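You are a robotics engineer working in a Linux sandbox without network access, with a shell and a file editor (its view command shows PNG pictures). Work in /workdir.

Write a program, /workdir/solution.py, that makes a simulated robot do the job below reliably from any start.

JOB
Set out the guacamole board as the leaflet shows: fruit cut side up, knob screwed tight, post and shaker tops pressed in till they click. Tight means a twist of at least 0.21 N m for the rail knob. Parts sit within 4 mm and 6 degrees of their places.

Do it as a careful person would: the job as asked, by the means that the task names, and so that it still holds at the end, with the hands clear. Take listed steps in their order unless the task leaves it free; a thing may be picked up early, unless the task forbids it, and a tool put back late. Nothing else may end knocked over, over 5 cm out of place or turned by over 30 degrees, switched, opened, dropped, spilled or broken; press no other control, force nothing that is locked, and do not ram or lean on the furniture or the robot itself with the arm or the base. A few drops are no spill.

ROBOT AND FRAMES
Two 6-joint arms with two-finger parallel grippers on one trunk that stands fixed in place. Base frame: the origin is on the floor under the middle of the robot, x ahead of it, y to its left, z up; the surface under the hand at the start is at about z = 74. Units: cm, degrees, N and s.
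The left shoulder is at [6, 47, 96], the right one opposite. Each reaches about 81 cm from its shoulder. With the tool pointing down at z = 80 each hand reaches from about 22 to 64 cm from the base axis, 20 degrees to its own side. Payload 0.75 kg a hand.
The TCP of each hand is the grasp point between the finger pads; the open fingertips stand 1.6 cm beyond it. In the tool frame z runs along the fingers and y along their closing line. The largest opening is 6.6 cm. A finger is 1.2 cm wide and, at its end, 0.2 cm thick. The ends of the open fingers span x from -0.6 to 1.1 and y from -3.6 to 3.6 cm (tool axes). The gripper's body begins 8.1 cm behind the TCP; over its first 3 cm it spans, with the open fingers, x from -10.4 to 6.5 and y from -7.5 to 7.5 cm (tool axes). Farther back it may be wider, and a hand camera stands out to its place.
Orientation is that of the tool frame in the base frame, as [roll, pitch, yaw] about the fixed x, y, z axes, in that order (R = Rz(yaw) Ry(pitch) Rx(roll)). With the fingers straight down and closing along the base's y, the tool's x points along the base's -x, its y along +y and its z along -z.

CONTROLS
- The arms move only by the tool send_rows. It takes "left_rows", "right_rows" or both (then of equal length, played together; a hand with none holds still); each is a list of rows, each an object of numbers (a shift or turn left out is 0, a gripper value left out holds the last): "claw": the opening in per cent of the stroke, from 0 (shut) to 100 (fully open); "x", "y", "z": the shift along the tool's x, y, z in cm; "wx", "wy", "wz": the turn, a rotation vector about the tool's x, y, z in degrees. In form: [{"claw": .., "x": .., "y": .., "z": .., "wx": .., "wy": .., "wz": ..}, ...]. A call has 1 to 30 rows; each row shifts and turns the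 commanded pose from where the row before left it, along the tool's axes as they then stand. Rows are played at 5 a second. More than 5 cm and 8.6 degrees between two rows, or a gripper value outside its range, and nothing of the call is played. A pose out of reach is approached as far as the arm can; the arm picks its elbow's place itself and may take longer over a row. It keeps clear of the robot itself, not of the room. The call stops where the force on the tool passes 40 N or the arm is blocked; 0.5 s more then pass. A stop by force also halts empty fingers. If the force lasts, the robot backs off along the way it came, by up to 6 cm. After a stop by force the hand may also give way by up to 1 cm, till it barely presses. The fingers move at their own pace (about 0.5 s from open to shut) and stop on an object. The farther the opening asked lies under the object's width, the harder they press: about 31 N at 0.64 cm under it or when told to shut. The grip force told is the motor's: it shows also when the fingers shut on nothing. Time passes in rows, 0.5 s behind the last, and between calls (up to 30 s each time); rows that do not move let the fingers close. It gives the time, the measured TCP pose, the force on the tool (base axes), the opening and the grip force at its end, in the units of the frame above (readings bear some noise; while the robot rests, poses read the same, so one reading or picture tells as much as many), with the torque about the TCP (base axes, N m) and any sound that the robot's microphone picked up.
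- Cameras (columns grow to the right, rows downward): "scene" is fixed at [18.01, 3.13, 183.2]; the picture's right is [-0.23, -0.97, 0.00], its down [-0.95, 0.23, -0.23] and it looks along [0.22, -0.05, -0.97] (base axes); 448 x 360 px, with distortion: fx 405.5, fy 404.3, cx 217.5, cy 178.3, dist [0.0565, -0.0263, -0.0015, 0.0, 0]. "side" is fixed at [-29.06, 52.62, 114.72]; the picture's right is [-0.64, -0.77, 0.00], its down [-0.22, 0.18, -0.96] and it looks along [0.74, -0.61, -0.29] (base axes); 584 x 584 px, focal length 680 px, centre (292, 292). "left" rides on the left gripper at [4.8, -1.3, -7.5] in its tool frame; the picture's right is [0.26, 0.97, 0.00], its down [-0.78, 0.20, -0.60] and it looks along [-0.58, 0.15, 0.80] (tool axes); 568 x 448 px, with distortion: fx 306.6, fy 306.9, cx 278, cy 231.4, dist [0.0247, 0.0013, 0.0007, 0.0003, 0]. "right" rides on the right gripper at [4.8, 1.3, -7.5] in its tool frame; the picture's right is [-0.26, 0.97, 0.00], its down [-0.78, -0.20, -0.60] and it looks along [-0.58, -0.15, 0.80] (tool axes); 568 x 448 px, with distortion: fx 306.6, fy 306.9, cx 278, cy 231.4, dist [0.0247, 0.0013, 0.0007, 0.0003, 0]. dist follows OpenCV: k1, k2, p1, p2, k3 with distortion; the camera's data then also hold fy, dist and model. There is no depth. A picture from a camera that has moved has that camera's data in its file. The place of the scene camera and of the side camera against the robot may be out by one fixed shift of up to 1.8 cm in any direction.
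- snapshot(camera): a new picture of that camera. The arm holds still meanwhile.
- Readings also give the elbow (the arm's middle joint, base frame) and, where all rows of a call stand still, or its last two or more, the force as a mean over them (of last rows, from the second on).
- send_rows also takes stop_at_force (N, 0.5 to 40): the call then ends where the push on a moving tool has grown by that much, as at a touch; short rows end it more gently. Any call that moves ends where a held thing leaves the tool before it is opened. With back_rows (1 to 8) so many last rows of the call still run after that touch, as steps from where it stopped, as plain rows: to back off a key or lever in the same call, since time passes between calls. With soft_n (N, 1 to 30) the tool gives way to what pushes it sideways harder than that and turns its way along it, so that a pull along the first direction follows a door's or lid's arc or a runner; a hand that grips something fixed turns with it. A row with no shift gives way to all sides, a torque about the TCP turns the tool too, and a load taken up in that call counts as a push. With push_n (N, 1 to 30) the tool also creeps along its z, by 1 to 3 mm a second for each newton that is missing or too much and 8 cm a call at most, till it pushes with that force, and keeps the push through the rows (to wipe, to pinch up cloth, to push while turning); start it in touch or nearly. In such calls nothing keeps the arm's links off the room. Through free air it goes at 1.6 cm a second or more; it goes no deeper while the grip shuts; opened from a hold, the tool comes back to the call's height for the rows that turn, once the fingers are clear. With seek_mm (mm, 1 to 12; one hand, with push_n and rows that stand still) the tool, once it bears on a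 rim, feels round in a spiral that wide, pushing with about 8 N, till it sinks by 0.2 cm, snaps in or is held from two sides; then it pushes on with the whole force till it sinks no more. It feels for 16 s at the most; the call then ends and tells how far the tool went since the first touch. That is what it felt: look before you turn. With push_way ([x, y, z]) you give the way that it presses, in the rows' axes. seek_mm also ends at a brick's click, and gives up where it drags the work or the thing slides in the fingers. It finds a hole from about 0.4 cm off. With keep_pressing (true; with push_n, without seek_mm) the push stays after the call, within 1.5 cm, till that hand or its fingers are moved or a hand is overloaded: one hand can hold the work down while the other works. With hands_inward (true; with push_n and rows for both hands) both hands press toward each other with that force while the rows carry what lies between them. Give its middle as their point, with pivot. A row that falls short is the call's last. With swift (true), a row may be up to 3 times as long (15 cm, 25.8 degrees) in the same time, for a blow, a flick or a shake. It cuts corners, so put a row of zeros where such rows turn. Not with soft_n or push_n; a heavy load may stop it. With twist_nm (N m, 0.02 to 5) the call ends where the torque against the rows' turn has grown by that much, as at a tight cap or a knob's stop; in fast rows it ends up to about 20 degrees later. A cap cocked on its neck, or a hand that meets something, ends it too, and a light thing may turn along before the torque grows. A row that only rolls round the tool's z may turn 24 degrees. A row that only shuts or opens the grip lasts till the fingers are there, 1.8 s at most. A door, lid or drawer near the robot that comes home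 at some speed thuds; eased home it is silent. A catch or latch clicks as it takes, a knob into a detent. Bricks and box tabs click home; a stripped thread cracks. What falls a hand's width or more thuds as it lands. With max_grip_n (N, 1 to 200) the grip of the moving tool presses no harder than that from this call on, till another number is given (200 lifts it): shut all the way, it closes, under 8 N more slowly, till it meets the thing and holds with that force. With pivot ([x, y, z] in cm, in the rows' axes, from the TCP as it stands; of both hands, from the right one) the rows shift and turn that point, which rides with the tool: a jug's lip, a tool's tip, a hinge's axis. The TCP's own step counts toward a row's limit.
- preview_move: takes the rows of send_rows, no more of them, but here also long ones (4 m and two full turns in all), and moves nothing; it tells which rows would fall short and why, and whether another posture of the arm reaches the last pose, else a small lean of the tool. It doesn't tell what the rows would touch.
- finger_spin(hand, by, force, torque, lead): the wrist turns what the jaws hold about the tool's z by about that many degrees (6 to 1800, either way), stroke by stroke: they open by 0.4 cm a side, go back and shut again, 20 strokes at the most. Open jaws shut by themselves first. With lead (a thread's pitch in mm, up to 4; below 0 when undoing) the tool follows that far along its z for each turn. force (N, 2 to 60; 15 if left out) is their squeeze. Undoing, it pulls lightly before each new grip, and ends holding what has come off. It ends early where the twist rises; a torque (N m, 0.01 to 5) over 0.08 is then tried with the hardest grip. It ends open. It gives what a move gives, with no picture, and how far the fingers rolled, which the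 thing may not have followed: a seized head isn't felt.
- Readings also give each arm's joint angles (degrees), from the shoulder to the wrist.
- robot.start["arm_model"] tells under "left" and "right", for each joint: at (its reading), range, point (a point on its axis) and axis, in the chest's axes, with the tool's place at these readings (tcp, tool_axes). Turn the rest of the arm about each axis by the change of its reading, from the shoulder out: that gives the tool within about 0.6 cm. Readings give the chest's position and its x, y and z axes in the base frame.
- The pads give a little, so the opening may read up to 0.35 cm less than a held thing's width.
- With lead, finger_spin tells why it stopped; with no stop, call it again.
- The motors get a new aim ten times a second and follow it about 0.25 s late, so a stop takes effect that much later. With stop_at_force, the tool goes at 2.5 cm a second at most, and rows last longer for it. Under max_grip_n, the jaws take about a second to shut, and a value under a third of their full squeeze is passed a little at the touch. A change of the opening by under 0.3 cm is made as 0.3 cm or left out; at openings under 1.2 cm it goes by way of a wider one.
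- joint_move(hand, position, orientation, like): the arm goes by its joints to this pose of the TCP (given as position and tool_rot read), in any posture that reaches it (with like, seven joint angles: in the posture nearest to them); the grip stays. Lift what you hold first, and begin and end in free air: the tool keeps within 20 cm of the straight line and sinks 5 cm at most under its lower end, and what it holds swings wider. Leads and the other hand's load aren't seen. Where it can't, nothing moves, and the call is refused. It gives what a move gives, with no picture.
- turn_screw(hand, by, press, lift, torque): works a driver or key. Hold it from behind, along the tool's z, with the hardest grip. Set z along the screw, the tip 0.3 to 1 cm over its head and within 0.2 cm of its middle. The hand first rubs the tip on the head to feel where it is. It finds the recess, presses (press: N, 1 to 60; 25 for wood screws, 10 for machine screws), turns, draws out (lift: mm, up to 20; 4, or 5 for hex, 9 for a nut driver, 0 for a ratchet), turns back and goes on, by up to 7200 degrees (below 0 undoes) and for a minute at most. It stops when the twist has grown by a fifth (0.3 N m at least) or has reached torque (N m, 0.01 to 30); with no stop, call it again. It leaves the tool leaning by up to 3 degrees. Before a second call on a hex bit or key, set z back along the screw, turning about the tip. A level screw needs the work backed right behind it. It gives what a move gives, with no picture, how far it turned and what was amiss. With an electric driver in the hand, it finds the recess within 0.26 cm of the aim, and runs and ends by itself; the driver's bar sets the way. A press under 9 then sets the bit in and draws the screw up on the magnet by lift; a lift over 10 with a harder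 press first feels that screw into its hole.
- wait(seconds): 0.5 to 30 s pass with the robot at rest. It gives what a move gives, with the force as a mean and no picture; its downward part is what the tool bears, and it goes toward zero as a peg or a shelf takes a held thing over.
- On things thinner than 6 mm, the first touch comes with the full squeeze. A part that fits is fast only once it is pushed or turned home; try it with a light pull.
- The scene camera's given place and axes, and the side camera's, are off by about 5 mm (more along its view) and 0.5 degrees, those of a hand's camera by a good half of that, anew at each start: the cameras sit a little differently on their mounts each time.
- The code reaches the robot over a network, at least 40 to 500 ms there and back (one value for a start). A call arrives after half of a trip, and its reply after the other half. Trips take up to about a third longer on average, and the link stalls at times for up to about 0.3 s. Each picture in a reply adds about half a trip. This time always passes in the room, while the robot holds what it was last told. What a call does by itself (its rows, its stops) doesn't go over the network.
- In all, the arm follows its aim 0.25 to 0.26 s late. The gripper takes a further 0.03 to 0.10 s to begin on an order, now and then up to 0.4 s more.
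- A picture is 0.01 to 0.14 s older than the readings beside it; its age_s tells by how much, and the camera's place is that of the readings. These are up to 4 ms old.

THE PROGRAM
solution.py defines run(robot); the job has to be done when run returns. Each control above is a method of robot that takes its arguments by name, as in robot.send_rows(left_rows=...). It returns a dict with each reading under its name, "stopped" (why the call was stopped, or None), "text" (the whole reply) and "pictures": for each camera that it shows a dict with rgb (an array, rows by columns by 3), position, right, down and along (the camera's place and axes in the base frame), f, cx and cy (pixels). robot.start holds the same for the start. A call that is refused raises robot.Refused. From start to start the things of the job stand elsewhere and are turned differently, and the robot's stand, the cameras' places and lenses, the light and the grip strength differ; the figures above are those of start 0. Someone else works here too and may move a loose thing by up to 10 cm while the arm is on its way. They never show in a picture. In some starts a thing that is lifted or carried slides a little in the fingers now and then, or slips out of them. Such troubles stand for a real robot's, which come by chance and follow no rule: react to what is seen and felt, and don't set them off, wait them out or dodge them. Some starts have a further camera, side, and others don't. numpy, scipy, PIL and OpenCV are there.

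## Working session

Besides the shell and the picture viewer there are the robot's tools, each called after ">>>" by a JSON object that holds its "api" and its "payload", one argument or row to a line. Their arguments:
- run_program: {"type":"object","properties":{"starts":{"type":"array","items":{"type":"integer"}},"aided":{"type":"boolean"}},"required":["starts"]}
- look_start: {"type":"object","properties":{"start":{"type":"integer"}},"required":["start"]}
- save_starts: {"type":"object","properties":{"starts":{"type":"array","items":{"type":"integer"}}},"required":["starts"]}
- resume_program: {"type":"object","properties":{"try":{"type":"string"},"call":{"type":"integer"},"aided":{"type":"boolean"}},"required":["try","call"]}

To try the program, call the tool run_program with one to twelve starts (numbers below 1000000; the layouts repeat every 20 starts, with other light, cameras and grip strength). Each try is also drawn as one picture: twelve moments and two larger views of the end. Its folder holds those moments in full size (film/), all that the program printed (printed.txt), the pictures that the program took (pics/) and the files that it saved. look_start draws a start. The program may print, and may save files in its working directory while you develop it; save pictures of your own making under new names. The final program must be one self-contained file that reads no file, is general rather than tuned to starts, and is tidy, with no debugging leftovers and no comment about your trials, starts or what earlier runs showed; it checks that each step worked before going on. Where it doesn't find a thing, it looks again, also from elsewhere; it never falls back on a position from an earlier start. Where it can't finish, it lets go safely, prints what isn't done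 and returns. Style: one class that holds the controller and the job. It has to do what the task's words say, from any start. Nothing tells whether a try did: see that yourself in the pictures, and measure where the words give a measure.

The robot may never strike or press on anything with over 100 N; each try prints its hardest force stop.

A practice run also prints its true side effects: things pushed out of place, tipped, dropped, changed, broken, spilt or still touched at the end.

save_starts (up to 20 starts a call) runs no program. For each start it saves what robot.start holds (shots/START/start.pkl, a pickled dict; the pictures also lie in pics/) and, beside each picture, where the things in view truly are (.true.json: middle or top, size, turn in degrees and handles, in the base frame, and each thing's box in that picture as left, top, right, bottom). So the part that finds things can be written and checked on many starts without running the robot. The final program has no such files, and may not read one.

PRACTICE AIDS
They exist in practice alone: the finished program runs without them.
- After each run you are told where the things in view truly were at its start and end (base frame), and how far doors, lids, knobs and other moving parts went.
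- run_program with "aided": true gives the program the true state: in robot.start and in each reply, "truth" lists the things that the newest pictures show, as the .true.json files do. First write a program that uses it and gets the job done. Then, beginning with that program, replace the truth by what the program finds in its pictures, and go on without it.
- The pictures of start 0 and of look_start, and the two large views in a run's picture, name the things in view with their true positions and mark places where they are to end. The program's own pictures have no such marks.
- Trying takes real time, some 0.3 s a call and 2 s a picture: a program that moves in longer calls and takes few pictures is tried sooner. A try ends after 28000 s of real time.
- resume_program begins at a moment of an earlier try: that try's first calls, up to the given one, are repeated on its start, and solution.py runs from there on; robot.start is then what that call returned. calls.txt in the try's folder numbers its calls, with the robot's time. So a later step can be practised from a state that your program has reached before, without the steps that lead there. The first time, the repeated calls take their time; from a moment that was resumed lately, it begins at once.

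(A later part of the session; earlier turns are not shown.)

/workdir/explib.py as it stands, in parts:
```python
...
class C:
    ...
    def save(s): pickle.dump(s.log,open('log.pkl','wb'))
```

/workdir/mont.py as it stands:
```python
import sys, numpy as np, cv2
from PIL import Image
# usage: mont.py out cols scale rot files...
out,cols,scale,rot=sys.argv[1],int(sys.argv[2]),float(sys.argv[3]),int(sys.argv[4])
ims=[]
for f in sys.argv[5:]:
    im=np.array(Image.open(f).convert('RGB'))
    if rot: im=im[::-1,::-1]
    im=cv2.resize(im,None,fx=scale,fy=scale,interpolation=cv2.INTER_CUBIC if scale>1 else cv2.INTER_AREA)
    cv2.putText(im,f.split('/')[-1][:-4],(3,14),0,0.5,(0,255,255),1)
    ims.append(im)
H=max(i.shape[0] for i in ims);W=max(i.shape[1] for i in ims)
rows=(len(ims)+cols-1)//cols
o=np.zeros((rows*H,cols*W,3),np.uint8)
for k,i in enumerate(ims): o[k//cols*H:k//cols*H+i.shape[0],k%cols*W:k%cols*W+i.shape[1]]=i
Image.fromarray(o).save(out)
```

>>> {"api": "run_program", "payload": {
  "starts": [0,20,40,60],
  "aided": true
}}

```text
start 0: the program ran to its end; ended at 141 s after 156 calls; force stops 0; side effects: none; picture: runs/004_start0/film.png
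truly, at the start (base frame, cm): guacamole board middle [49.4, -8.3, 75.2], turned -92.0 degrees; cup rail middle [30.2, -8.5, 74.6], turned -90.0 degrees; onion cup middle [54.7, -35.2, 77.1], turned -90.0 degrees; tomato cup middle [45.8, 17.9, 77.1], turned -90.0 degrees; cilantro cup middle [38.2, 18.0, 77.1], turned -90.0 degrees; chili cup middle [57.0, -44.7, 77.1], turned -139.0 degrees; stone mortar middle [56.2, 31.0, 77.3], turned -145.0 degrees; stone pestle middle [47.2, -47.2, 78.0], turned -90.0 degrees; halved avocado middle [39.1, 27.9, 75.9], turned 90.0 degrees; halved lime middle [37.8, -33.3, 75.8], turned 3.0 degrees; halved avocado middle [31.7, 28.0, 75.9], turned 90.0 degrees; halved lime middle [33.8, -44.6, 75.8], turned -90.0 degrees; salt pot middle [48.6, -33.4, 76.6], turned 65.0 degrees; pepper pot middle [49.3, -40.2, 76.6], turned 6.0 degrees; rail post middle [62.0, 14.9, 76.9], turned 73.0 degrees; rail knob middle [29.6, 19.8, 76.3], turned -124.0 degrees
truly, at the end (base frame, cm): guacamole board middle [49.4, -8.3, 75.2], turned -92.0 degrees; cup rail middle [30.2, -8.5, 74.6], turned -90.0 degrees; onion cup middle [54.7, -35.2, 77.1], turned -90.0 degrees; tomato cup middle [45.8, 17.9, 77.1], turned -90.0 degrees; cilantro cup middle [38.2, 18.0, 77.1], turned -90.0 degrees; chili cup middle [57.0, -44.7, 77.1], turned -139.0 degrees; stone mortar middle [56.2, 31.0, 77.3], turned -145.0 degrees; stone pestle middle [47.2, -47.2, 78.0], turned -90.0 degrees; halved avocado middle [39.1, 27.9, 75.9], turned 90.0 degrees; halved lime middle [37.8, -33.3, 75.8], turned 3.0 degrees; halved avocado middle [31.7, 28.0, 75.9], turned 90.0 degrees; halved lime middle [33.8, -44.6, 75.8], turned -90.0 degrees; salt pot middle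 [48.6, -33.4, 76.6], turned 65.0 degrees; pepper pot middle [49.3, -40.2, 76.6], turned 6.0 degrees; rail post middle [62.0, 14.9, 76.9], turned 73.0 degrees; rail knob middle [29.6, 19.8, 76.3], turned -124.0 degrees
  0.27] [-0.26 -0.17 -0.5 ] [-3.2, -1.3, 0.3] None 84.3
right cmd [ 48. -41.  85.] err [ 0.3   0.45 -0.69] [0.06 0.53 0.3 ] [2.5, 0.4, -0.7] None 85.8
right cmd [ 54. -36.  85.] err [-0.15 -0.39 -0.06] [-0.26  0.24  0.43] [3.0, 0.7, -0.6] None 87.5
right cmd [ 56. -44.  86.] err [-0.51  0.52  0.12] [ 0.34  0.19 -0.36] [-2.0, -0.2, 0.0] None 88.9
right cmd [ 42. -38.  86.] err [ 5.82 -2.36  0.47] [-2.4  10.53 -0.15] [3.1, -0.1, -0.6] None 91.0
right cmd [ 25. -35. 100.] err [-0.59 -0.67 -0.77] [-1.   -0.7   0.29] [-0.1, 0.5, -1.1] None 94.2
left cmd [40. 10. 92.] err [-0.53  0.08 -0.29] [ 0.46  0.39 -0.38] [-2.4, 2.9, -0.4] None 96.4
left cmd [61.  4. 85.] err [ 0.05 -0.12 -0.13] [ 0.17  0.71 -0.31] [-2.7, 2.6, 0.3] None 98.9
left cmd [64.  4. 92.] err [-0.09 -0.02 -1.48] [0.35 0.49 0.08] [3.9, -3.6, -1.4] None 100.4
left cmd [ 66.   4. 100.] err [-0.14  0.25 -0.61] [0.23 0.68 0.22] [1.1, 0.0, -1.4] None 102.1
left cmd [45.  5. 88.] err [ 0.7  -0.21  1.89] [-1.1  -2.07  0.54] [-3.1, 2.6, 0.4] None 104.6
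left cmd [42.  3. 82.] err [ 0.09  0.68 -0.05] [ 0.26 -0.18 -0.67] [-2.5, 3.6, 0.6] None 106.3
left cmd [42.  3. 82.] err [-0.33 -0.61 -0.16] [0.26 0.15 0.5 ] [-3.4, 3.6, -0.5] None 108.6
left cmd [48.  3. 82.] err [ 0.02  0.05 -1.06] [ 0.52  1.18 -0.67] [3.5, -3.6, -1.4] None 110.3
left cmd [46. -8. 83.] err [0.13 0.7  1.24] [-0.27 -0.66  0.82] [-2.6, 3.7, 0.3] None 112.0
left cmd [52. -3. 82.] err [-0.13 -0.53  0.15] [-0.21 -0.21 -0.5 ] [-2.4, 2.5, 1.9] None 113.5
70 4.59 0.0
40 2.59 0.1
20 1.29 0.1
0 0.0 24.1
100 6.59 0.0
left cmd [58. 14. 85.] err [ 0.01 -0.35 -1.42] [-0.23  0.48 -0.15] [3.7, -2.2, -0.9] None 122.4
left cmd [60. 15. 82.] err [-0.22 -0.09  0.09] [ 0.19  0.47 -0.07] [2.4, -1.6, -1.2] None 124.0
left cmd [52. 28. 88.] err [ 0.32 -0.27  0.51] [-0.66 -0.72 -0.04] [3.1, -1.4, -1.4] None 126.1
left cmd [48. 31. 84.] err [0.05 0.13 0.24] [-0.07  0.24  0.06] [2.3, 0.0, -0.8] None 127.9
left cmd [50. 31. 85.] err [-0.32  0.14  0.19] [-0.24 -0.66 -0.1 ] [-3.4, 0.5, 0.6] None 130.2
left cmd [44. 19. 85.] err [ 0.19  0.44 -0.02] [ 0.28 -0.1  -0.1 ] [-2.4, 1.4, 0.5] None 132.1
left cmd [36. 28. 83.] err [ 0.1  -0.44 -0.42] [0.51 0.24 0.2 ] [1.5, -1.1, -1.2] None 134.0
left cmd [29. 20. 82.] err [0.4  0.16 0.33] [-0.23 -0.34 -0.2 ] [1.8, -1.4, -0.4] None 135.7
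left cmd [27. 21. 81.] err [ 0.07 -0.19  0.61] [-0.77  0.2   1.06] [0.9, -0.8, 1.5] None 137.9
left cmd [ 20.  35. 100.] err [-0.16  0.15 -0.87] [ 1.2   0.19 -0.9 ] [-0.3, -0.1, -1.0] None 140.6

start 20: the program ran to its end; ended at 192 s after 156 calls; force stops 0; side effects: none; picture: runs/004_start20/film.png
truly, at the start (base frame, cm): guacamole board middle [49.4, -8.3, 75.2], turned -92.0 degrees; cup rail middle [30.2, -8.5, 74.6], turned -90.0 degrees; onion cup middle [54.7, -35.2, 77.1], turned -90.0 degrees; tomato cup middle [45.8, 17.9, 77.1], turned -90.0 degrees; cilantro cup middle [38.2, 18.0, 77.1], turned -90.0 degrees; chili cup middle [57.0, -44.7, 77.1], turned -139.0 degrees; stone mortar middle [56.2, 31.0, 77.3], turned -145.0 degrees; stone pestle middle [47.2, -47.2, 78.0], turned -90.0 degrees; halved avocado middle [39.1, 27.9, 75.9], turned 90.0 degrees; halved lime middle [37.8, -33.3, 75.8], turned 3.0 degrees; halved avocado middle [31.7, 28.0, 75.9], turned 90.0 degrees; halved lime middle [33.8, -44.6, 75.8], turned -90.0 degrees; salt pot middle [48.6, -33.4, 76.6], turned 65.0 degrees; pepper pot middle [49.3, -40.2, 76.6], turned 6.0 degrees; rail post middle [62.0, 14.9, 76.9], turned 73.0 degrees; rail knob middle [29.6, 19.8, 76.3], turned -124.0 degrees
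truly, at the end (base frame, cm): guacamole board middle [49.4, -8.3, 75.2], turned -92.0 degrees; cup rail middle [30.2, -8.5, 74.6], turned -90.0 degrees; onion cup middle [54.7, -35.2, 77.1], turned -90.0 degrees; tomato cup middle [45.8, 17.9, 77.1], turned -90.0 degrees; cilantro cup middle [38.2, 18.0, 77.1], turned -90.0 degrees; chili cup middle [57.0, -44.7, 77.1], turned -139.0 degrees; stone mortar middle [56.2, 31.0, 77.3], turned -145.0 degrees; stone pestle middle [47.2, -47.2, 78.0], turned -90.0 degrees; halved avocado middle [39.1, 27.9, 75.9], turned 90.0 degrees; halved lime middle [37.8, -33.3, 75.8], turned 3.0 degrees; halved avocado middle [31.7, 28.0, 75.9], turned 90.0 degrees; halved lime middle [33.8, -44.6, 75.8], turned -90.0 degrees; salt pot middle [48.6, -33.4, 76.6], turned 65.0 degrees; pepper pot middle [49.3, -40.2, 76.6], turned 6.0 degrees; rail post middle [62.0, 14.9, 76.9], turned 73.0 degrees; rail knob middle [29.6, 19.8, 76.3], turned -124.0 degrees
8] [-0.26 -0.59 -0.1 ] [-2.4, -0.7, 0.2] None 115.0
right cmd [ 48. -41.  85.] err [ 0.31  0.37 -0.47] [0.21 0.37 0.1 ] [3.5, 0.1, -0.8] None 117.1
right cmd [ 54. -36.  85.] err [-0.08 -0.18  0.  ] [-0.4   0.41  0.2 ] [3.6, 0.3, -1.0] None 119.3
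right cmd [ 56. -44.  86.] err [-0.41  0.24  0.03] [ 0.6  -0.05 -0.39] [-2.8, -0.2, -0.4] None 121.4
right cmd [ 42. -38.  86.] err [ 5.65 -2.24  0.08] [-2.77 10.54  0.27] [2.3, 0.6, -0.9] None 124.3
right cmd [ 25. -35. 100.] err [-0.22 -0.43 -0.52] [-0.7 -0.2  0.1] [-0.3, -0.2, -0.8] None 128.1
left cmd [40. 10. 92.] err [-0.28  0.1  -0.04] [0.51 0.61 0.2 ] [-2.0, 3.0, 0.5] None 130.6
left cmd [61.  4. 85.] err [ 0.17 -0.2   0.02] [ 0.25  0.43 -0.2 ] [-2.2, 2.9, 1.5] None 134.1
left cmd [64.  4. 92.] err [ 0.   -0.2  -1.51] [ 0.5   0.75 -0.02] [4.1, -3.1, -1.5] None 136.3
left cmd [ 66.   4. 100.] err [-0.2   0.27 -0.96] [ 0.36  0.83 -0.08] [0.2, -0.2, -1.0] None 138.6
left cmd [45.  5. 88.] err [0.71 0.21 1.87] [-1.02 -2.27  0.6 ] [-2.5, 2.7, -0.3] None 141.8
left cmd [42.  3. 82.] err [-0.06 -0.1   0.09] [ 0.19 -0.05 -0.68] [-2.5, 4.0, 0.5] None 144.2
left cmd [42.  3. 82.] err [-0.13 -0.3  -0.43] [0.04 0.14 0.59] [1.5, -1.9, 1.0] None 147.1
left cmd [48.  3. 82.] err [-0.28  0.13 -0.81] [ 0.31  0.97 -0.87] [3.4, -3.4, -0.5] None 149.3
left cmd [46. -8. 83.] err [0.29 0.25 1.04] [ 0.15 -0.55  0.95] [-3.3, 4.1, 1.4] None 151.6
left cmd [52. -3. 82.] err [ 0.07 -0.19  0.12] [-0.46 -0.24 -0.53] [-2.6, 3.0, 1.0] None 153.8
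70 4.61 0.1
40 2.59 0.0
20 1.3 0.1
0 0.0 25.5
100 6.61 0.2
left cmd [58. 14. 85.] err [-0.11 -0.18 -1.4 ] [ 0.15  1.3  -0.19] [2.4, -1.4, -1.3] None 166.7
left cmd [60. 15. 82.] err [-0.12 -0.26  0.51] [ 0.16  0.14 -0.13] [2.6, -1.9, -1.3] None 168.8
left cmd [52. 28. 88.] err [ 0.2   0.03 -0.03] [-0.9  -0.84 -0.01] [2.0, -1.4, 0.0] None 171.6
left cmd [48. 31. 84.] err [-0.11  0.03  0.31] [ 0.2   0.14 -0.26] [1.0, -2.0, -0.4] None 174.2
left cmd [50. 31. 85.] err [-0.36  0.11  0.3 ] [-0.3  -0.53  0.3 ] [-3.0, 0.0, -0.3] None 177.2
left cmd [44. 19. 85.] err [ 0.12  0.3  -0.07] [ 0.38  0.18 -0.3 ] [-2.5, 1.5, 1.1] None 179.7
left cmd [36. 28. 83.] err [ 0.34 -0.39 -0.41] [0.22 0.03 0.6 ] [1.5, -1.5, -1.7] None 182.2
left cmd [29. 20. 82.] err [0.13 0.21 0.26] [ 0.09 -0.35  0.  ] [1.2, -0.8, -1.3] None 184.8
left cmd [27. 21. 81.] err [ 0.23 -0.23  0.41] [-0.55 -0.04  0.61] [1.8, -1.1, 1.0] None 187.7
left cmd [ 20.  35. 100.] err [-0.47  0.26 -0.77] [ 0.7  0.1 -0.8] [-0.3, 0.1, -2.0] None 191.2

start 40: the program ran to its end; ended at 137 s after 156 calls; force stops 0; side effects: none; picture: runs/004_start40/film.png
truly, at the start (base frame, cm): guacamole board middle [49.4, -8.3, 75.2], turned -92.0 degrees; cup rail middle [30.2, -8.5, 74.6], turned -90.0 degrees; onion cup middle [54.7, -35.2, 77.1], turned -90.0 degrees; tomato cup middle [45.8, 17.9, 77.1], turned -90.0 degrees; cilantro cup middle [38.2, 18.0, 77.1], turned -90.0 degrees; chili cup middle [57.0, -44.7, 77.1], turned -139.0 degrees; stone mortar middle [56.2, 31.0, 77.3], turned -145.0 degrees; stone pestle middle [47.2, -47.2, 78.0], turned -90.0 degrees; halved avocado middle [39.1, 27.9, 75.9], turned 90.0 degrees; halved lime middle [37.8, -33.3, 75.8], turned 3.0 degrees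; halved avocado middle [31.7, 28.0, 75.9], turned 90.0 degrees; halved lime middle [33.8, -44.6, 75.8], turned -90.0 degrees; salt pot middle [48.6, -33.4, 76.6], turned 65.0 degrees; pepper pot middle [49.3, -40.2, 76.6], turned 6.0 degrees; rail post middle [62.0, 14.9, 76.9], turned 73.0 degrees; rail knob middle [29.6, 19.8, 76.3], turned -124.0 degrees
truly, at the end (base frame, cm): guacamole board middle [49.4, -8.3, 75.2], turned -92.0 degrees; cup rail middle [30.2, -8.5, 74.6], turned -90.0 degrees; onion cup middle [54.7, -35.2, 77.1], turned -90.0 degrees; tomato cup middle [45.8, 17.9, 77.1], turned -90.0 degrees; cilantro cup middle [38.2, 18.0, 77.1], turned -90.0 degrees; chili cup middle [57.0, -44.7, 77.1], turned -139.0 degrees; stone mortar middle [56.2, 31.0, 77.3], turned -145.0 degrees; stone pestle middle [47.2, -47.2, 78.0], turned -90.0 degrees; halved avocado middle [39.1, 27.9, 75.9], turned 90.0 degrees; halved lime middle [37.8, -33.3, 75.8], turned 3.0 degrees; halved avocado middle [31.7, 28.0, 75.9], turned 90.0 degrees; halved lime middle [33.8, -44.6, 75.8], turned -90.0 degrees; salt pot middle [48.6, -33.4, 76.6], turned 65.0 degrees; pepper pot middle [49.3, -40.2, 76.6], turned 6.0 degrees; rail post middle [62.0, 14.9, 76.9], turned 73.0 degrees; rail knob middle [29.6, 19.8, 76.3], turned -124.0 degrees
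25 -0.47  0.14] [ 0.03 -0.92 -0.7 ] [-2.0, -0.8, 0.9] None 82.1
right cmd [ 48. -41.  85.] err [ 0.18  0.44 -0.41] [-0.09  0.7   0.3 ] [2.7, 0.8, -0.7] None 83.6
right cmd [ 54. -36.  85.] err [ 0.03 -0.16  0.37] [0.  0.  0.6] [2.1, 0.7, -0.4] None 85.0
right cmd [ 56. -44.  86.] err [-0.55  0.22  0.04] [ 0.05 -0.19 -0.3 ] [-3.4, 0.1, 0.8] None 86.4
right cmd [ 42. -38.  86.] err [ 5.56 -2.35 -0.13] [-2.38 10.85 -0.38] [2.8, -0.4, 0.1] None 88.5
right cmd [ 25. -35. 100.] err [-0.2  -0.27 -0.43] [-1.  -0.3  0.4] [0.5, -0.9, -1.2] None 91.7
left cmd [40. 10. 92.] err [-0.58  0.05 -0.2 ] [ 0.57  0.83 -0.02] [-1.7, 1.9, -0.5] None 94.0
left cmd [61.  4. 85.] err [ 0.18 -0.38 -0.03] [ 0.2   0.35 -0.4 ] [-3.0, 2.8, 0.7] None 96.4
left cmd [64.  4. 92.] err [ 0.08 -0.12 -1.51] [0.11 0.74 0.38] [3.6, -4.3, 0.4] None 97.8
left cmd [ 66.   4. 100.] err [-0.26  0.27 -0.66] [ 0.66  0.78 -0.03] [0.2, -0.5, -1.8] None 99.4
left cmd [45.  5. 88.] err [0.68 0.05 1.73] [-1.23 -2.23  0.54] [-3.3, 3.2, -0.1] None 101.9
left cmd [42.  3. 82.] err [0.18 0.22 0.07] [ 0.45 -0.23 -0.86] [-2.1, 3.4, 0.8] None 103.5
left cmd [42.  3. 82.] err [-0.17 -0.59 -0.14] [-0.45 -0.03  0.58] [0.2, -0.7, -0.1] None 105.8
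left cmd [48.  3. 82.] err [-0.24  0.23 -1.28] [ 0.87  1.26 -0.8 ] [3.0, -3.1, -1.3] None 107.2
left cmd [46. -8. 83.] err [0.28 0.24 1.35] [-0.06 -0.6   0.69] [-2.5, 4.1, 0.3] None 109.0
left cmd [52. -3. 82.] err [-0.01 -0.09  0.13] [-0.43  0.   -0.16] [-2.1, 2.1, 0.9] None 110.4
70 4.6 0.1
40 2.6 0.0
20 1.3 0.1
0 0.0 25.1
100 6.6 0.0
left cmd [58. 14. 85.] err [-0.02 -0.35 -1.31] [ 0.25  0.43 -0.3 ] [3.2, -0.8, -1.2] None 118.9
left cmd [60. 15. 82.] err [-0.07 -0.02  0.4 ] [-0.38  0.33  0.11] [3.2, -1.7, -1.3] None 120.5
left cmd [52. 28. 88.] err [ 0.16 -0.09 -0.09] [-0.54 -0.66 -0.2 ] [2.6, -1.7, 0.5] None 122.5
left cmd [48. 31. 84.] err [ 1.01 -0.75  1.21] [ 2.17  5.7  -0.23] [2.4, -1.6, -0.3] None 124.2
left cmd [50. 31. 85.] err [-0.47  0.07  0.45] [-0.27 -0.75  0.3 ] [-2.7, 0.6, -1.0] None 126.3
left cmd [44. 19. 85.] err [ 0.17  0.3  -0.12] [ 0.13  0.06 -0.3 ] [-2.9, 1.5, -0.1] None 128.1
left cmd [36. 28. 83.] err [ 0.13 -0.41 -0.15] [ 0.29  0.21 -0.1 ] [2.2, -1.1, -1.2] None 129.9
left cmd [29. 20. 82.] err [0.39 0.22 0.37] [-0.34 -0.94  0.2 ] [0.4, 0.7, 1.1] None 131.6
left cmd [27. 21. 81.] err [ 0.33 -0.34  0.27] [-0.32  0.52  1.15] [0.9, -0.9, 0.3] None 133.9
left cmd [ 20.  35. 100.] err [-0.54  0.36 -0.71] [ 0.8   0.29 -1.1 ] [0.6, -0.2, -1.4] None 136.6

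start 60: the program ran to its end; ended at 153 s after 156 calls; force stops 0; side effects: none; picture: runs/004_start60/film.png
truly, at the start (base frame, cm): guacamole board middle [49.4, -8.3, 75.2], turned -92.0 degrees; cup rail middle [30.2, -8.5, 74.6], turned -90.0 degrees; onion cup middle [54.7, -35.2, 77.1], turned -90.0 degrees; tomato cup middle [45.8, 17.9, 77.1], turned -90.0 degrees; cilantro cup middle [38.2, 18.0, 77.1], turned -90.0 degrees; chili cup middle [57.0, -44.7, 77.1], turned -139.0 degrees; stone mortar middle [56.2, 31.0, 77.3], turned -145.0 degrees; stone pestle middle [47.2, -47.2, 78.0], turned -90.0 degrees; halved avocado middle [39.1, 27.9, 75.9], turned 90.0 degrees; halved lime middle [37.8, -33.3, 75.8], turned 3.0 degrees; halved avocado middle [31.7, 28.0, 75.9], turned 90.0 degrees; halved lime middle [33.8, -44.6, 75.8], turned -90.0 degrees; salt pot middle [48.6, -33.4, 76.6], turned 65.0 degrees; pepper pot middle [49.3, -40.2, 76.6], turned 6.0 degrees; rail post middle [62.0, 14.9, 76.9], turned 73.0 degrees; rail knob middle [29.6, 19.8, 76.3], turned -124.0 degrees
truly, at the end (base frame, cm): guacamole board middle [49.4, -8.3, 75.2], turned -92.0 degrees; cup rail middle [30.2, -8.5, 74.6], turned -90.0 degrees; onion cup middle [54.7, -35.2, 77.1], turned -90.0 degrees; tomato cup middle [45.8, 17.9, 77.1], turned -90.0 degrees; cilantro cup middle [38.2, 18.0, 77.1], turned -90.0 degrees; chili cup middle [57.0, -44.7, 77.1], turned -139.0 degrees; stone mortar middle [56.2, 31.0, 77.3], turned -145.0 degrees; stone pestle middle [47.2, -47.2, 78.0], turned -90.0 degrees; halved avocado middle [39.1, 27.9, 75.9], turned 90.0 degrees; halved lime middle [37.8, -33.3, 75.8], turned 3.0 degrees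; halved avocado middle [31.7, 28.0, 75.9], turned 90.0 degrees; halved lime middle [33.8, -44.6, 75.8], turned -90.0 degrees; salt pot middle [48.6, -33.4, 76.6], turned 65.0 degrees; pepper pot middle [49.3, -40.2, 76.6], turned 6.0 degrees; rail post middle [62.0, 14.9, 76.9], turned 73.0 degrees; rail knob middle [29.6, 19.8, 76.3], turned -124.0 degrees
err [-0.45 -0.72  0.17] [-0.21 -0.78 -0.6 ] [-1.8, -1.0, 0.6] None 91.3
right cmd [ 48. -41.  85.] err [0.61 0.49 0.12] [0.1  0.03 0.3 ] [1.1, 0.9, -0.1] None 93.0
right cmd [ 54. -36.  85.] err [-0.18 -0.28 -0.03] [-0.17  0.26  0.47] [1.6, 0.2, 0.6] None 94.6
right cmd [ 56. -44.  86.] err [-0.55  0.35 -0.35] [ 0.43  0.22 -0.63] [-3.3, -0.4, 0.4] None 96.3
right cmd [ 42. -38.  86.] err [ 5.63 -2.44 -0.23] [-2.69 10.98 -0.09] [2.9, 0.4, -0.3] None 98.5
right cmd [ 25. -35. 100.] err [-0.38 -0.19 -0.45] [-0.9 -0.4  0.4] [-0.4, -0.3, -0.9] None 101.9
left cmd [40. 10. 92.] err [-0.52  0.16 -0.22] [0.37 0.6  0.18] [-1.4, 1.9, 0.9] None 104.2
left cmd [61.  4. 85.] err [-0.02 -0.34 -0.15] [ 0.1   0.75 -0.38] [-2.9, 3.3, 0.7] None 106.9
left cmd [64.  4. 92.] err [ 0.13 -0.2  -1.41] [0.68 0.64 0.02] [3.5, -3.6, -1.5] None 108.5
left cmd [ 66.   4. 100.] err [-0.17  0.23 -0.77] [ 0.41  0.57 -0.01] [0.8, 0.0, -0.7] None 110.4
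left cmd [45.  5. 88.] err [0.6  0.07 2.05] [-1.44 -2.18  0.48] [-3.5, 3.1, 0.0] None 113.0
left cmd [42.  3. 82.] err [ 0.2   0.14 -0.08] [ 0.1  -0.03 -0.49] [-2.9, 3.5, 0.4] None 114.8
left cmd [42.  3. 82.] err [-0.47 -0.51 -0.79] [0.25 0.37 0.28] [1.8, -2.9, -0.1] None 117.3
left cmd [48.  3. 82.] err [-0.1   0.07 -0.49] [ 0.5   0.49 -0.9 ] [3.9, -4.1, -0.6] None 119.1
left cmd [46. -8. 83.] err [0.35 0.47 1.11] [-0.11 -0.36  0.99] [-2.2, 2.9, 0.6] None 121.0
left cmd [52. -3. 82.] err [-0.01 -0.23  0.06] [-0.41 -0.3  -0.56] [-2.7, 2.8, 0.9] None 122.6
70 4.59 0.0
40 2.59 0.2
20 1.3 0.0
0 0.0 26.1
100 6.59 0.1
left cmd [58. 14. 85.] err [-0.09 -0.07 -1.31] [0.22 0.91 0.15] [2.8, -1.6, -2.2] None 132.4
left cmd [60. 15. 82.] err [-0.23 -0.23  0.43] [ 0.08  0.42 -0.24] [2.9, -1.8, -1.3] None 134.1
left cmd [52. 28. 88.] err [ 0.18 -0.06 -0.09] [-0.77 -0.47  0.39] [2.7, -1.5, -0.8] None 136.3
left cmd [48. 31. 84.] err [-0.05 -0.1   0.33] [ 0.23  0.02 -0.39] [1.5, -1.1, -0.4] None 138.3
left cmd [50. 31. 85.] err [-0.44  0.15  0.26] [-0.43 -0.59  0.1 ] [-2.8, 0.2, 0.1] None 140.8
left cmd [44. 19. 85.] err [ 0.27  0.43 -0.03] [ 0.34 -0.23 -0.3 ] [-2.1, 1.0, 0.4] None 142.8
left cmd [36. 28. 83.] err [ 0.26 -0.55 -0.27] [0.26 0.44 0.5 ] [2.2, -1.6, 0.1] None 144.9
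left cmd [29. 20. 82.] err [0.17 0.26 0.24] [-0.27 -0.75 -0.  ] [1.7, 0.0, 0.2] None 146.7
left cmd [27. 21. 81.] err [ 0.21 -0.25  0.45] [-0.32  0.06  0.44] [0.7, 0.1, 0.8] None 149.3
left cmd [ 20.  35. 100.] err [-0.3   0.33 -0.72] [ 0.8  0.6 -0.5] [0.6, -0.5, -1.0] None 152.2
```

```bash
cd /workdir; ls runs runs/*start20; cut -c1-400 runs/004_start0/printed.txt
```

```text
runs:
002_start3
003_start0
004_start0
004_start20
004_start40
004_start60

runs/004_start20:
calls.txt
film
film.png
log.pkl
pics
printed.txt
solution.py
left cmd [ 25.  25. 100.] err [ 0.13 -0.43  0.14] [-0.1 -0.   0.1] [0.8, -1.6, 0.3] None 2.0
right cmd [ 35. -20.  95.] err [ 0.28 -0.02  0.01] [-0.28  0.3  -0.72] [1.6, 2.6, 0.0] None 3.7
{'stopped': None, 'text': 'right hand would fall short: row 1 (row 1: the arm is stretched; short by 9.2 cm and 0.0 degrees; no clear posture reaches the last pose from here)', 'right hand would fall short': 'row 1 (row 1: the arm is stretched; short by 9.2 cm and 0.0 degrees; no clear posture reaches the last pose from here)', 'truth': [{'name': 'guacamole board', 'centre': [49.4, -8.3, 75.2], 's
right cmd [58. -9. 84.] err [-0.57  0.08  0.03] [-0.47 -0.    0.88] [-1.8, -1.6, 1.8] None 6.8
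right cmd [ 63. -16.  84.] err [ 0.03  0.02 -0.11] [ 0.25 -0.02 -0.21] [-3.4, -2.3, 0.7] None 8.4
right cmd [63. -9. 86.] err [ 0.04 -0.17  0.01] [ 0.09  0.15 -0.06] [-2.5, -2.5, 0.0] None 9.9
right cmd [ 65. -16.  92.] err [ 0.01  0.4  -1.28] [-0.45  0.47  0.29] [4.7, 2.1, -0.3] None 11.6
right cmd [65. -8. 92.] err [ 0.1  -0.3   1.27] [ 0.07 -0.3  -0.28] [-3.2, -2.7, 0.9] None 13.2
right cmd [ 67. -16. 100.] err [-0.1   0.36 -1.  ] [0.12 0.57 0.12] [4.5, 2.1, -0.5] None 14.8
right cmd [ 67.  -8. 100.] err [-0.08 -0.33  1.02] [ 0.18 -0.47 -0.29] [-2.9, -2.4, 1.3] None 16.3
right cmd [ 45. -12.  90.] err [ 0.57 -0.09 -0.65] [-0.11 -0.69 -0.23] [2.4, 2.5, 0.4] None 19.0
right cmd [ 42. -16.  84.] err [-0.03  0.41  1.31] [ 0.9  -0.99  1.31] [-0.4, 0.2, 1.0] None 20.7
right cmd [ 42. -16.  84.] err [ 0.   -0.13 -0.11] [-0.16  0.27 -0.9 ] [-0.8, 1.2, 0.9] None 22.6
right cmd [ 42. -16.  84.] err [-0.02 -0.14 -0.39] [-0.18  0.38  0.5 ] [-0.5, -0.6, 0.3] None 25.5
right cmd [ 42. -16.  84.] err [ 0.01 -0.17 -0.47] [-0.5   0.11 -1.2 ] [0.6, 0.1, -0.4] None 29.6
right cmd [ 50. -16.  82.] err [-0.41  0.23  0.18] [0.07 0.12 1.5 ] [-4.2, -1.9, 0.5] None 32.7
right cmd [ 52. -10.  82.] err [ 0.41  0.05 -0.94] [-0.89  0.9  -0.99] [2.7, 3.6, -0.9] None 34.4
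right cmd [55.  -8.5 80. ] err [ 0.06 -0.17  0.98] [ 0.81 -0.6   0.18] [-1.7, -2.9, 0.6] None 35.9
right cmd [55.  -8.5 80. ] err [-0.39  0.14 -1.09] [-0.71  0.58 -0.01] [1.5, 1.2, -2.0] None 37.9
right cmd [55.  -8.5 80. ] err [-0.01  0.08  1.08] [ 0.49 -0.66  0.1 ] [-3.9, -2.2, 1.2] None 40.0
right cmd [45. -3. 84.] err [-0.11 -0.61 -1.23] [-0.74  0.53  0.37] [-0.2, -1.1, 0.2] None 42.1
right cmd [35. -3. 84.] err [0.39 0.38 0.14] [-0.17 -0.79 -0.  ] [1.2, 3.5, -0.6] None 43.9
right cmd [30. -8. 80.] err [ 0.39 -0.01  0.15] [ 0.3 -0.  -0.1] [2.0, 2.3, -0.7] None 46.2
right cmd [ 30. -16.  80.] err [-0.21  0.45  0.17] [ 0.3 -0.  -0.5] [0.8, 1.6, -0.8] None 47.7
right cmd [ 30. -12.  90.] err [-0.14 -0.61  0.44] [ 0.25 -0.36 -0.63] [-2.0, -2.6, -0.7] None 50.5
right cmd [ 52. -10.  82.] err [-0.85  0.63  0.16] [-0.38  0.84  1.18] [-3.0, -2.7, 0.0] None 53.0
[0, 0.1, 0] [-0.01 -0.01  0.27] [40.3, 41.6, 0.0, 76.9, -2.5, 37.4, 5.9] [-1.5, -1.9, 0.8]
[0, 0.1, 0] [-0.02  0.01  0.06] [40.3, 41.7, 0.0, 76.8, -2.5, 37.4, 5.9] [-2.2, -1.9, 0.4]
[0, 0.1, 0] [0.   0.03 0.06] [40.3, 41.8, 0.0, 76.8, -2.5, 37.2, 6.1] [-2.0, -2.4, 1.0]
[0, 0.1, 0] [-0.16 -0.03 -0.01] [40.3, 41.9, 0.0, 76.5, -2.5, 37.3, 6.2] [-3.1, -2.7, 0.5]
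[0, -0.1, 0] [-0.01  0.    0.04] [40.3, 42.0, 0.0, 76.4, -2.5, 37.3, 6.2] [-2.9, -1.2, -0.3]
[0, -0.1, 0] [-0.01  0.01  0.  ] [40.3, 42.0, 0.0, 76.4, -2.5, 37.3, 6.2] [-1.4, -0.8, 0.2]
[0, -0.1, 0] [-0.01  0.02  0.  ] [40.3, 42.0, 0.0, 76.4, -2.4, 37.3, 6.2] [-0.7, -1.0, 0.2]
[0, -0.1, 0] [ 0.03 -0.08  0.04] [40.2, 42.0, 0.0, 76.4, -2.3, 37.3, 6.0] [-2.3, -0.6, 0.3]
[0, -0.1, 0] [-0.02 -0.06 -0.03] [40.1, 42.1, 0.0, 76.3, -2.3, 37.3, 5.9] [-1.8, -1.8, 0.8]
[0, -0.1, 0] [-0.02 -0.18  0.02] [40.0, 42.1, 0.0, 76.3, -2.2, 37.3, 5.7] [-0.6, -0.7, -0.2]
[0, -0.1, 0] [-0.02 -0.12  0.01] [39.8, 42.1, 0.0, 76.3, -2.0, 37.3, 5.4] [-1.0, -1.8, 0.4]
[0, -0.1, 0] [-0.01 -0.03  0.  ] [39.8, 42.1, 0.0, 76.3, -2.0, 37.3, 5.4] [-0.6, 0.1, 0.8]
[0, 0.3, 0] [-0.   -0.03  0.01] [39.8, 42.1, 0.0, 76.3, -2.1, 37.3, 5.3] [-1.4, -2.7, 0.9]
[0, -0.3, 0] [-0.01  0.02 -0.  ] [39.8, 42.1, 0.0, 76.3, -2.0, 37.3, 5.4] [-1.6, -2.0, -0.1]
70 4.59 0.0
40 2.59 0.0
20 1.29 0.1
0 0.0 24.1
100 6.59 0.0
right cmd [ 40. -25.  92.] err [ 0.17 -0.06 -0.4 ] [ 0.1  -0.39  0.2 ] [2.5, 1.3, -0.8] None 77.4
right cmd [ 37. -34.  83.] err [-0.22  0.18  0.38] [-0.  -0.  -0.4] [1.6, 1.4, -0.6] None 79.1
right cmd [ 41. -36.  82.] err [-0.29  0.03  0.18] [ 0.24 -0.14 -0.4 ] [-1.5, 0.1, -0.1] None 80.3
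right cmd [ 41. -44.  84.] err [ 0.52  0.08 -0.34] [0.35 0.5  0.3 ] [1.4, 0.4, -1.3] None 82.3
right cmd [ 48. -34.  85.] err [-0.28 -0.49  0.27] [-0.26 -0.17 -0.5 ] [-3.2, -1.3, 0.3] None 84.3
right cmd [ 48. -41.  85.] err [ 0.3   0.45 -0.69] [0.06 0.53 0.3 ] [2.5, 0.4, -0.7] None 85.8
right cmd [ 54. -36.  85.] err [-0.15 -0.39 -0.06] [-0.26  0.24  0.43] [3.0, 0.7, -0.6] None 87.5
right cmd [ 56. -44.  86.] err [-0.51  0.52  0.12] [ 0.34  0.19 -0.36] [-2.0, -0.2, 0.0] None 88.9
right cmd [ 42. -38.  86.] err [ 5.82 -2.36  0.47] [-2.4  10.53 -0.15] [3.1, -0.1, -0.6] None 91.0
right cmd [ 25. -35. 100.] err [-0.59 -0.67 -0.77] [-1.   -0.7   0.29] [-0.1, 0.5, -1.1] None 94.2
left cmd [40. 10. 92.] err [-0.53  0.08 -0.29] [ 0.46  0.39 -0.38] [-2.4, 2.9, -0.4] None 96.4
left cmd [61.  4. 85.] err [ 0.05 -0.12 -0.13] [ 0.17  0.71 -0.31] [-2.7, 2.6, 0.3] None 98.9
left cmd [64.  4. 92.] err [-0.09 -0.02 -1.48] [0.35 0.49 0.08] [3.9, -3.6, -1.4] None 100.4
left cmd [ 66.   4. 100.] err [-0.14  0.25 -0.61] [0.23 0.68 0.22] [1.1, 0.0, -1.4] None 102.1
left cmd [45.  5. 88.] err [ 0.7  -0.21  1.89] [-1.1  -2.07  0.54] [-3.1, 2.6, 0.4] None 104.6
left cmd [42.  3. 82.] err [ 0.09  0.68 -0.05] [ 0.26 -0.18 -0.67] [-2.5, 3.6, 0.6] None 106.3
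left cmd [42.  3. 82.] err [-0.33 -0.61 -0.16] [0.26 0.15 0.5 ] [-3.4, 3.6, -0.5] None 108.6
left cmd [48.  3. 82.] err [ 0.02  0.05 -1.06] [ 0.52  1.18 -0.67] [3.5, -3.6, -1.4] None 110.3
left cmd [46. -8. 83.] err [0.13 0.7  1.24] [-0.27 -0.66  0.82] [-2.6, 3.7, 0.3] None 112.0
left cmd [52. -3. 82.] err [-0.13 -0.53  0.15] [-0.21 -0.21 -0.5 ] [-2.4, 2.5, 1.9] None 113.5
70 4.59 0.0
40 2.59 0.1
20 1.29 0.1
0 0.0 24.1
100 6.59 0.0
left cmd [58. 14. 85.] err [ 0.01 -0.35 -1.42] [-0.23  0.48 -0.15] [3.7, -2.2, -0.9] None 122.4
left cmd [60. 15. 82.] err [-0.22 -0.09  0.09] [ 0.19  0.47 -0.07] [2.4, -1.6, -1.2] None 124.0
left cmd [52. 28. 88.] err [ 0.32 -0.27  0.51] [-0.66 -0.72 -0.04] [3.1, -1.4, -1.4] None 126.1
left cmd [48. 31. 84.] err [0.05 0.13 0.24] [-0.07  0.24  0.06] [2.3, 0.0, -0.8] None 127.9
left cmd [50. 31. 85.] err [-0.32  0.14  0.19] [-0.24 -0.66 -0.1 ] [-3.4, 0.5, 0.6] None 130.2
left cmd [44. 19. 85.] err [ 0.19  0.44 -0.02] [ 0.28 -0.1  -0.1 ] [-2.4, 1.4, 0.5] None 132.1
left cmd [36. 28. 83.] err [ 0.1  -0.44 -0.42] [0.51 0.24 0.2 ] [1.5, -1.1, -1.2] None 134.0
left cmd [29. 20. 82.] err [0.4  0.16 0.33] [-0.23 -0.34 -0.2 ] [1.8, -1.4, -0.4] None 135.7
left cmd [27. 21. 81.] err [ 0.07 -0.19  0.61] [-0.77  0.2   1.06] [0.9, -0.8, 1.5] None 137.9
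left cmd [ 20.  35. 100.] err [-0.16  0.15 -0.87] [ 1.2   0.19 -0.9 ] [-0.3, -0.1, -1.0] None 140.6
```

```bash
cd /workdir
cat > tmp/v.py <<'E'
import pickle,sys,numpy as np,cv2
from PIL import Image
L=[l for l in pickle.load(open(sys.argv[1]+'/log.pkl','rb')) if l[0]=='snap']
idx=[i for i,l in enumerate(L) if l[2]==sys.argv[2]] if not sys.argv[2][0].isdigit() else [int(a) for a in sys.argv[2].split(',')]
cols=int(sys.argv[3]); sc=float(sys.argv[4])
ims=[]
for i in idx:
    im=cv2.resize(L[i][3]['rgb'][::-1,::-1],None,fx=sc,fy=sc,interpolation=cv2.INTER_CUBIC if sc>1 else cv2.INTER_AREA); cv2.putText(im,str(i)+L[i][1],(3,14),0,.5,(0,255,255)); ims.append(im)
while len(ims)%cols: ims.append(ims[0]*0)
Image.fromarray(np.vstack([np.hstack(ims[k:k+cols]) for k in range(0,len(ims),cols)])).save('tmp/a.png')
E
python3 tmp/v.py runs/004_start0 leaf 4 0.85
```

```text
(no output)
```

View /workdir/tmp/a.png

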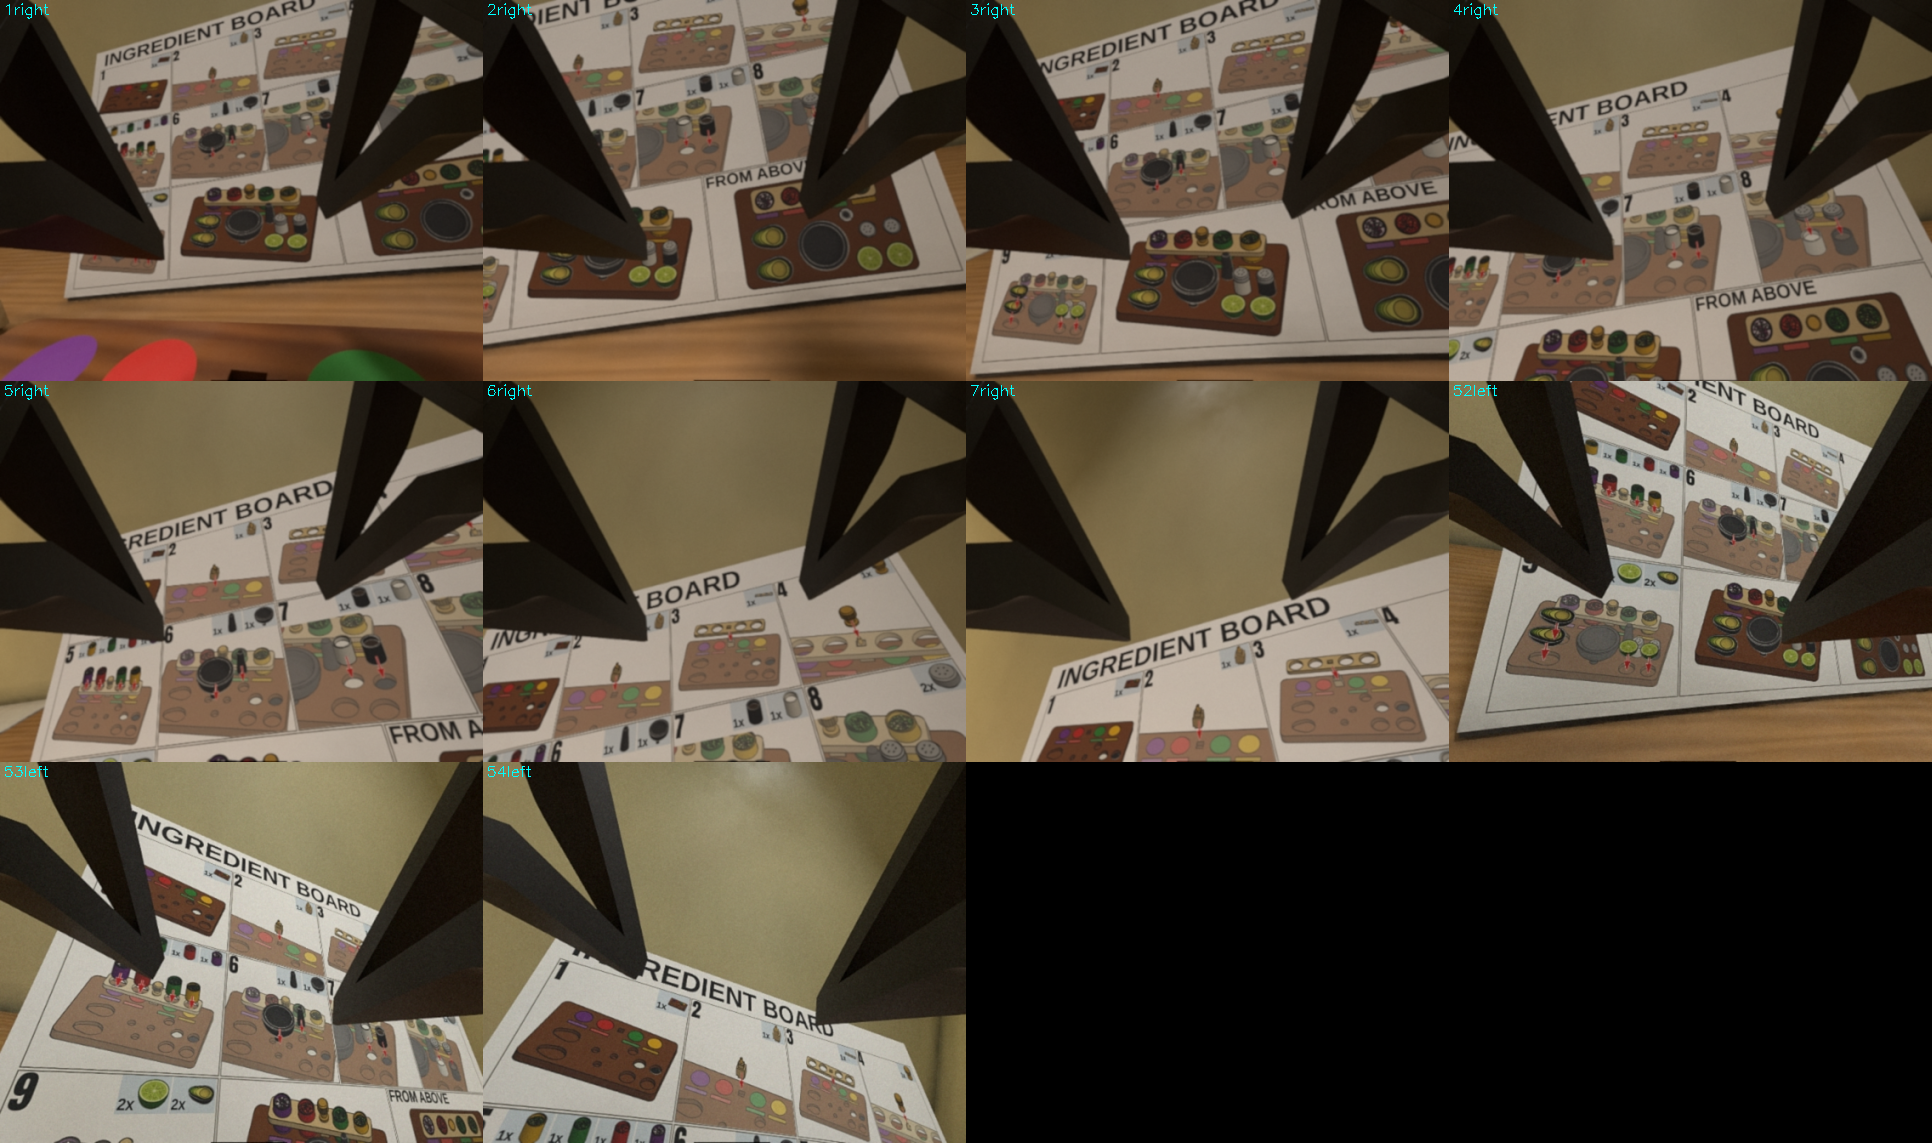

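```bash
cd /workdir; python3 tmp/v.py runs/004_start20 parts 5 0.7; cp tmp/a.png tmp/b.png; python3 tmp/v.py runs/004_start20 board 6 0.55
```

```text
(no output)
```

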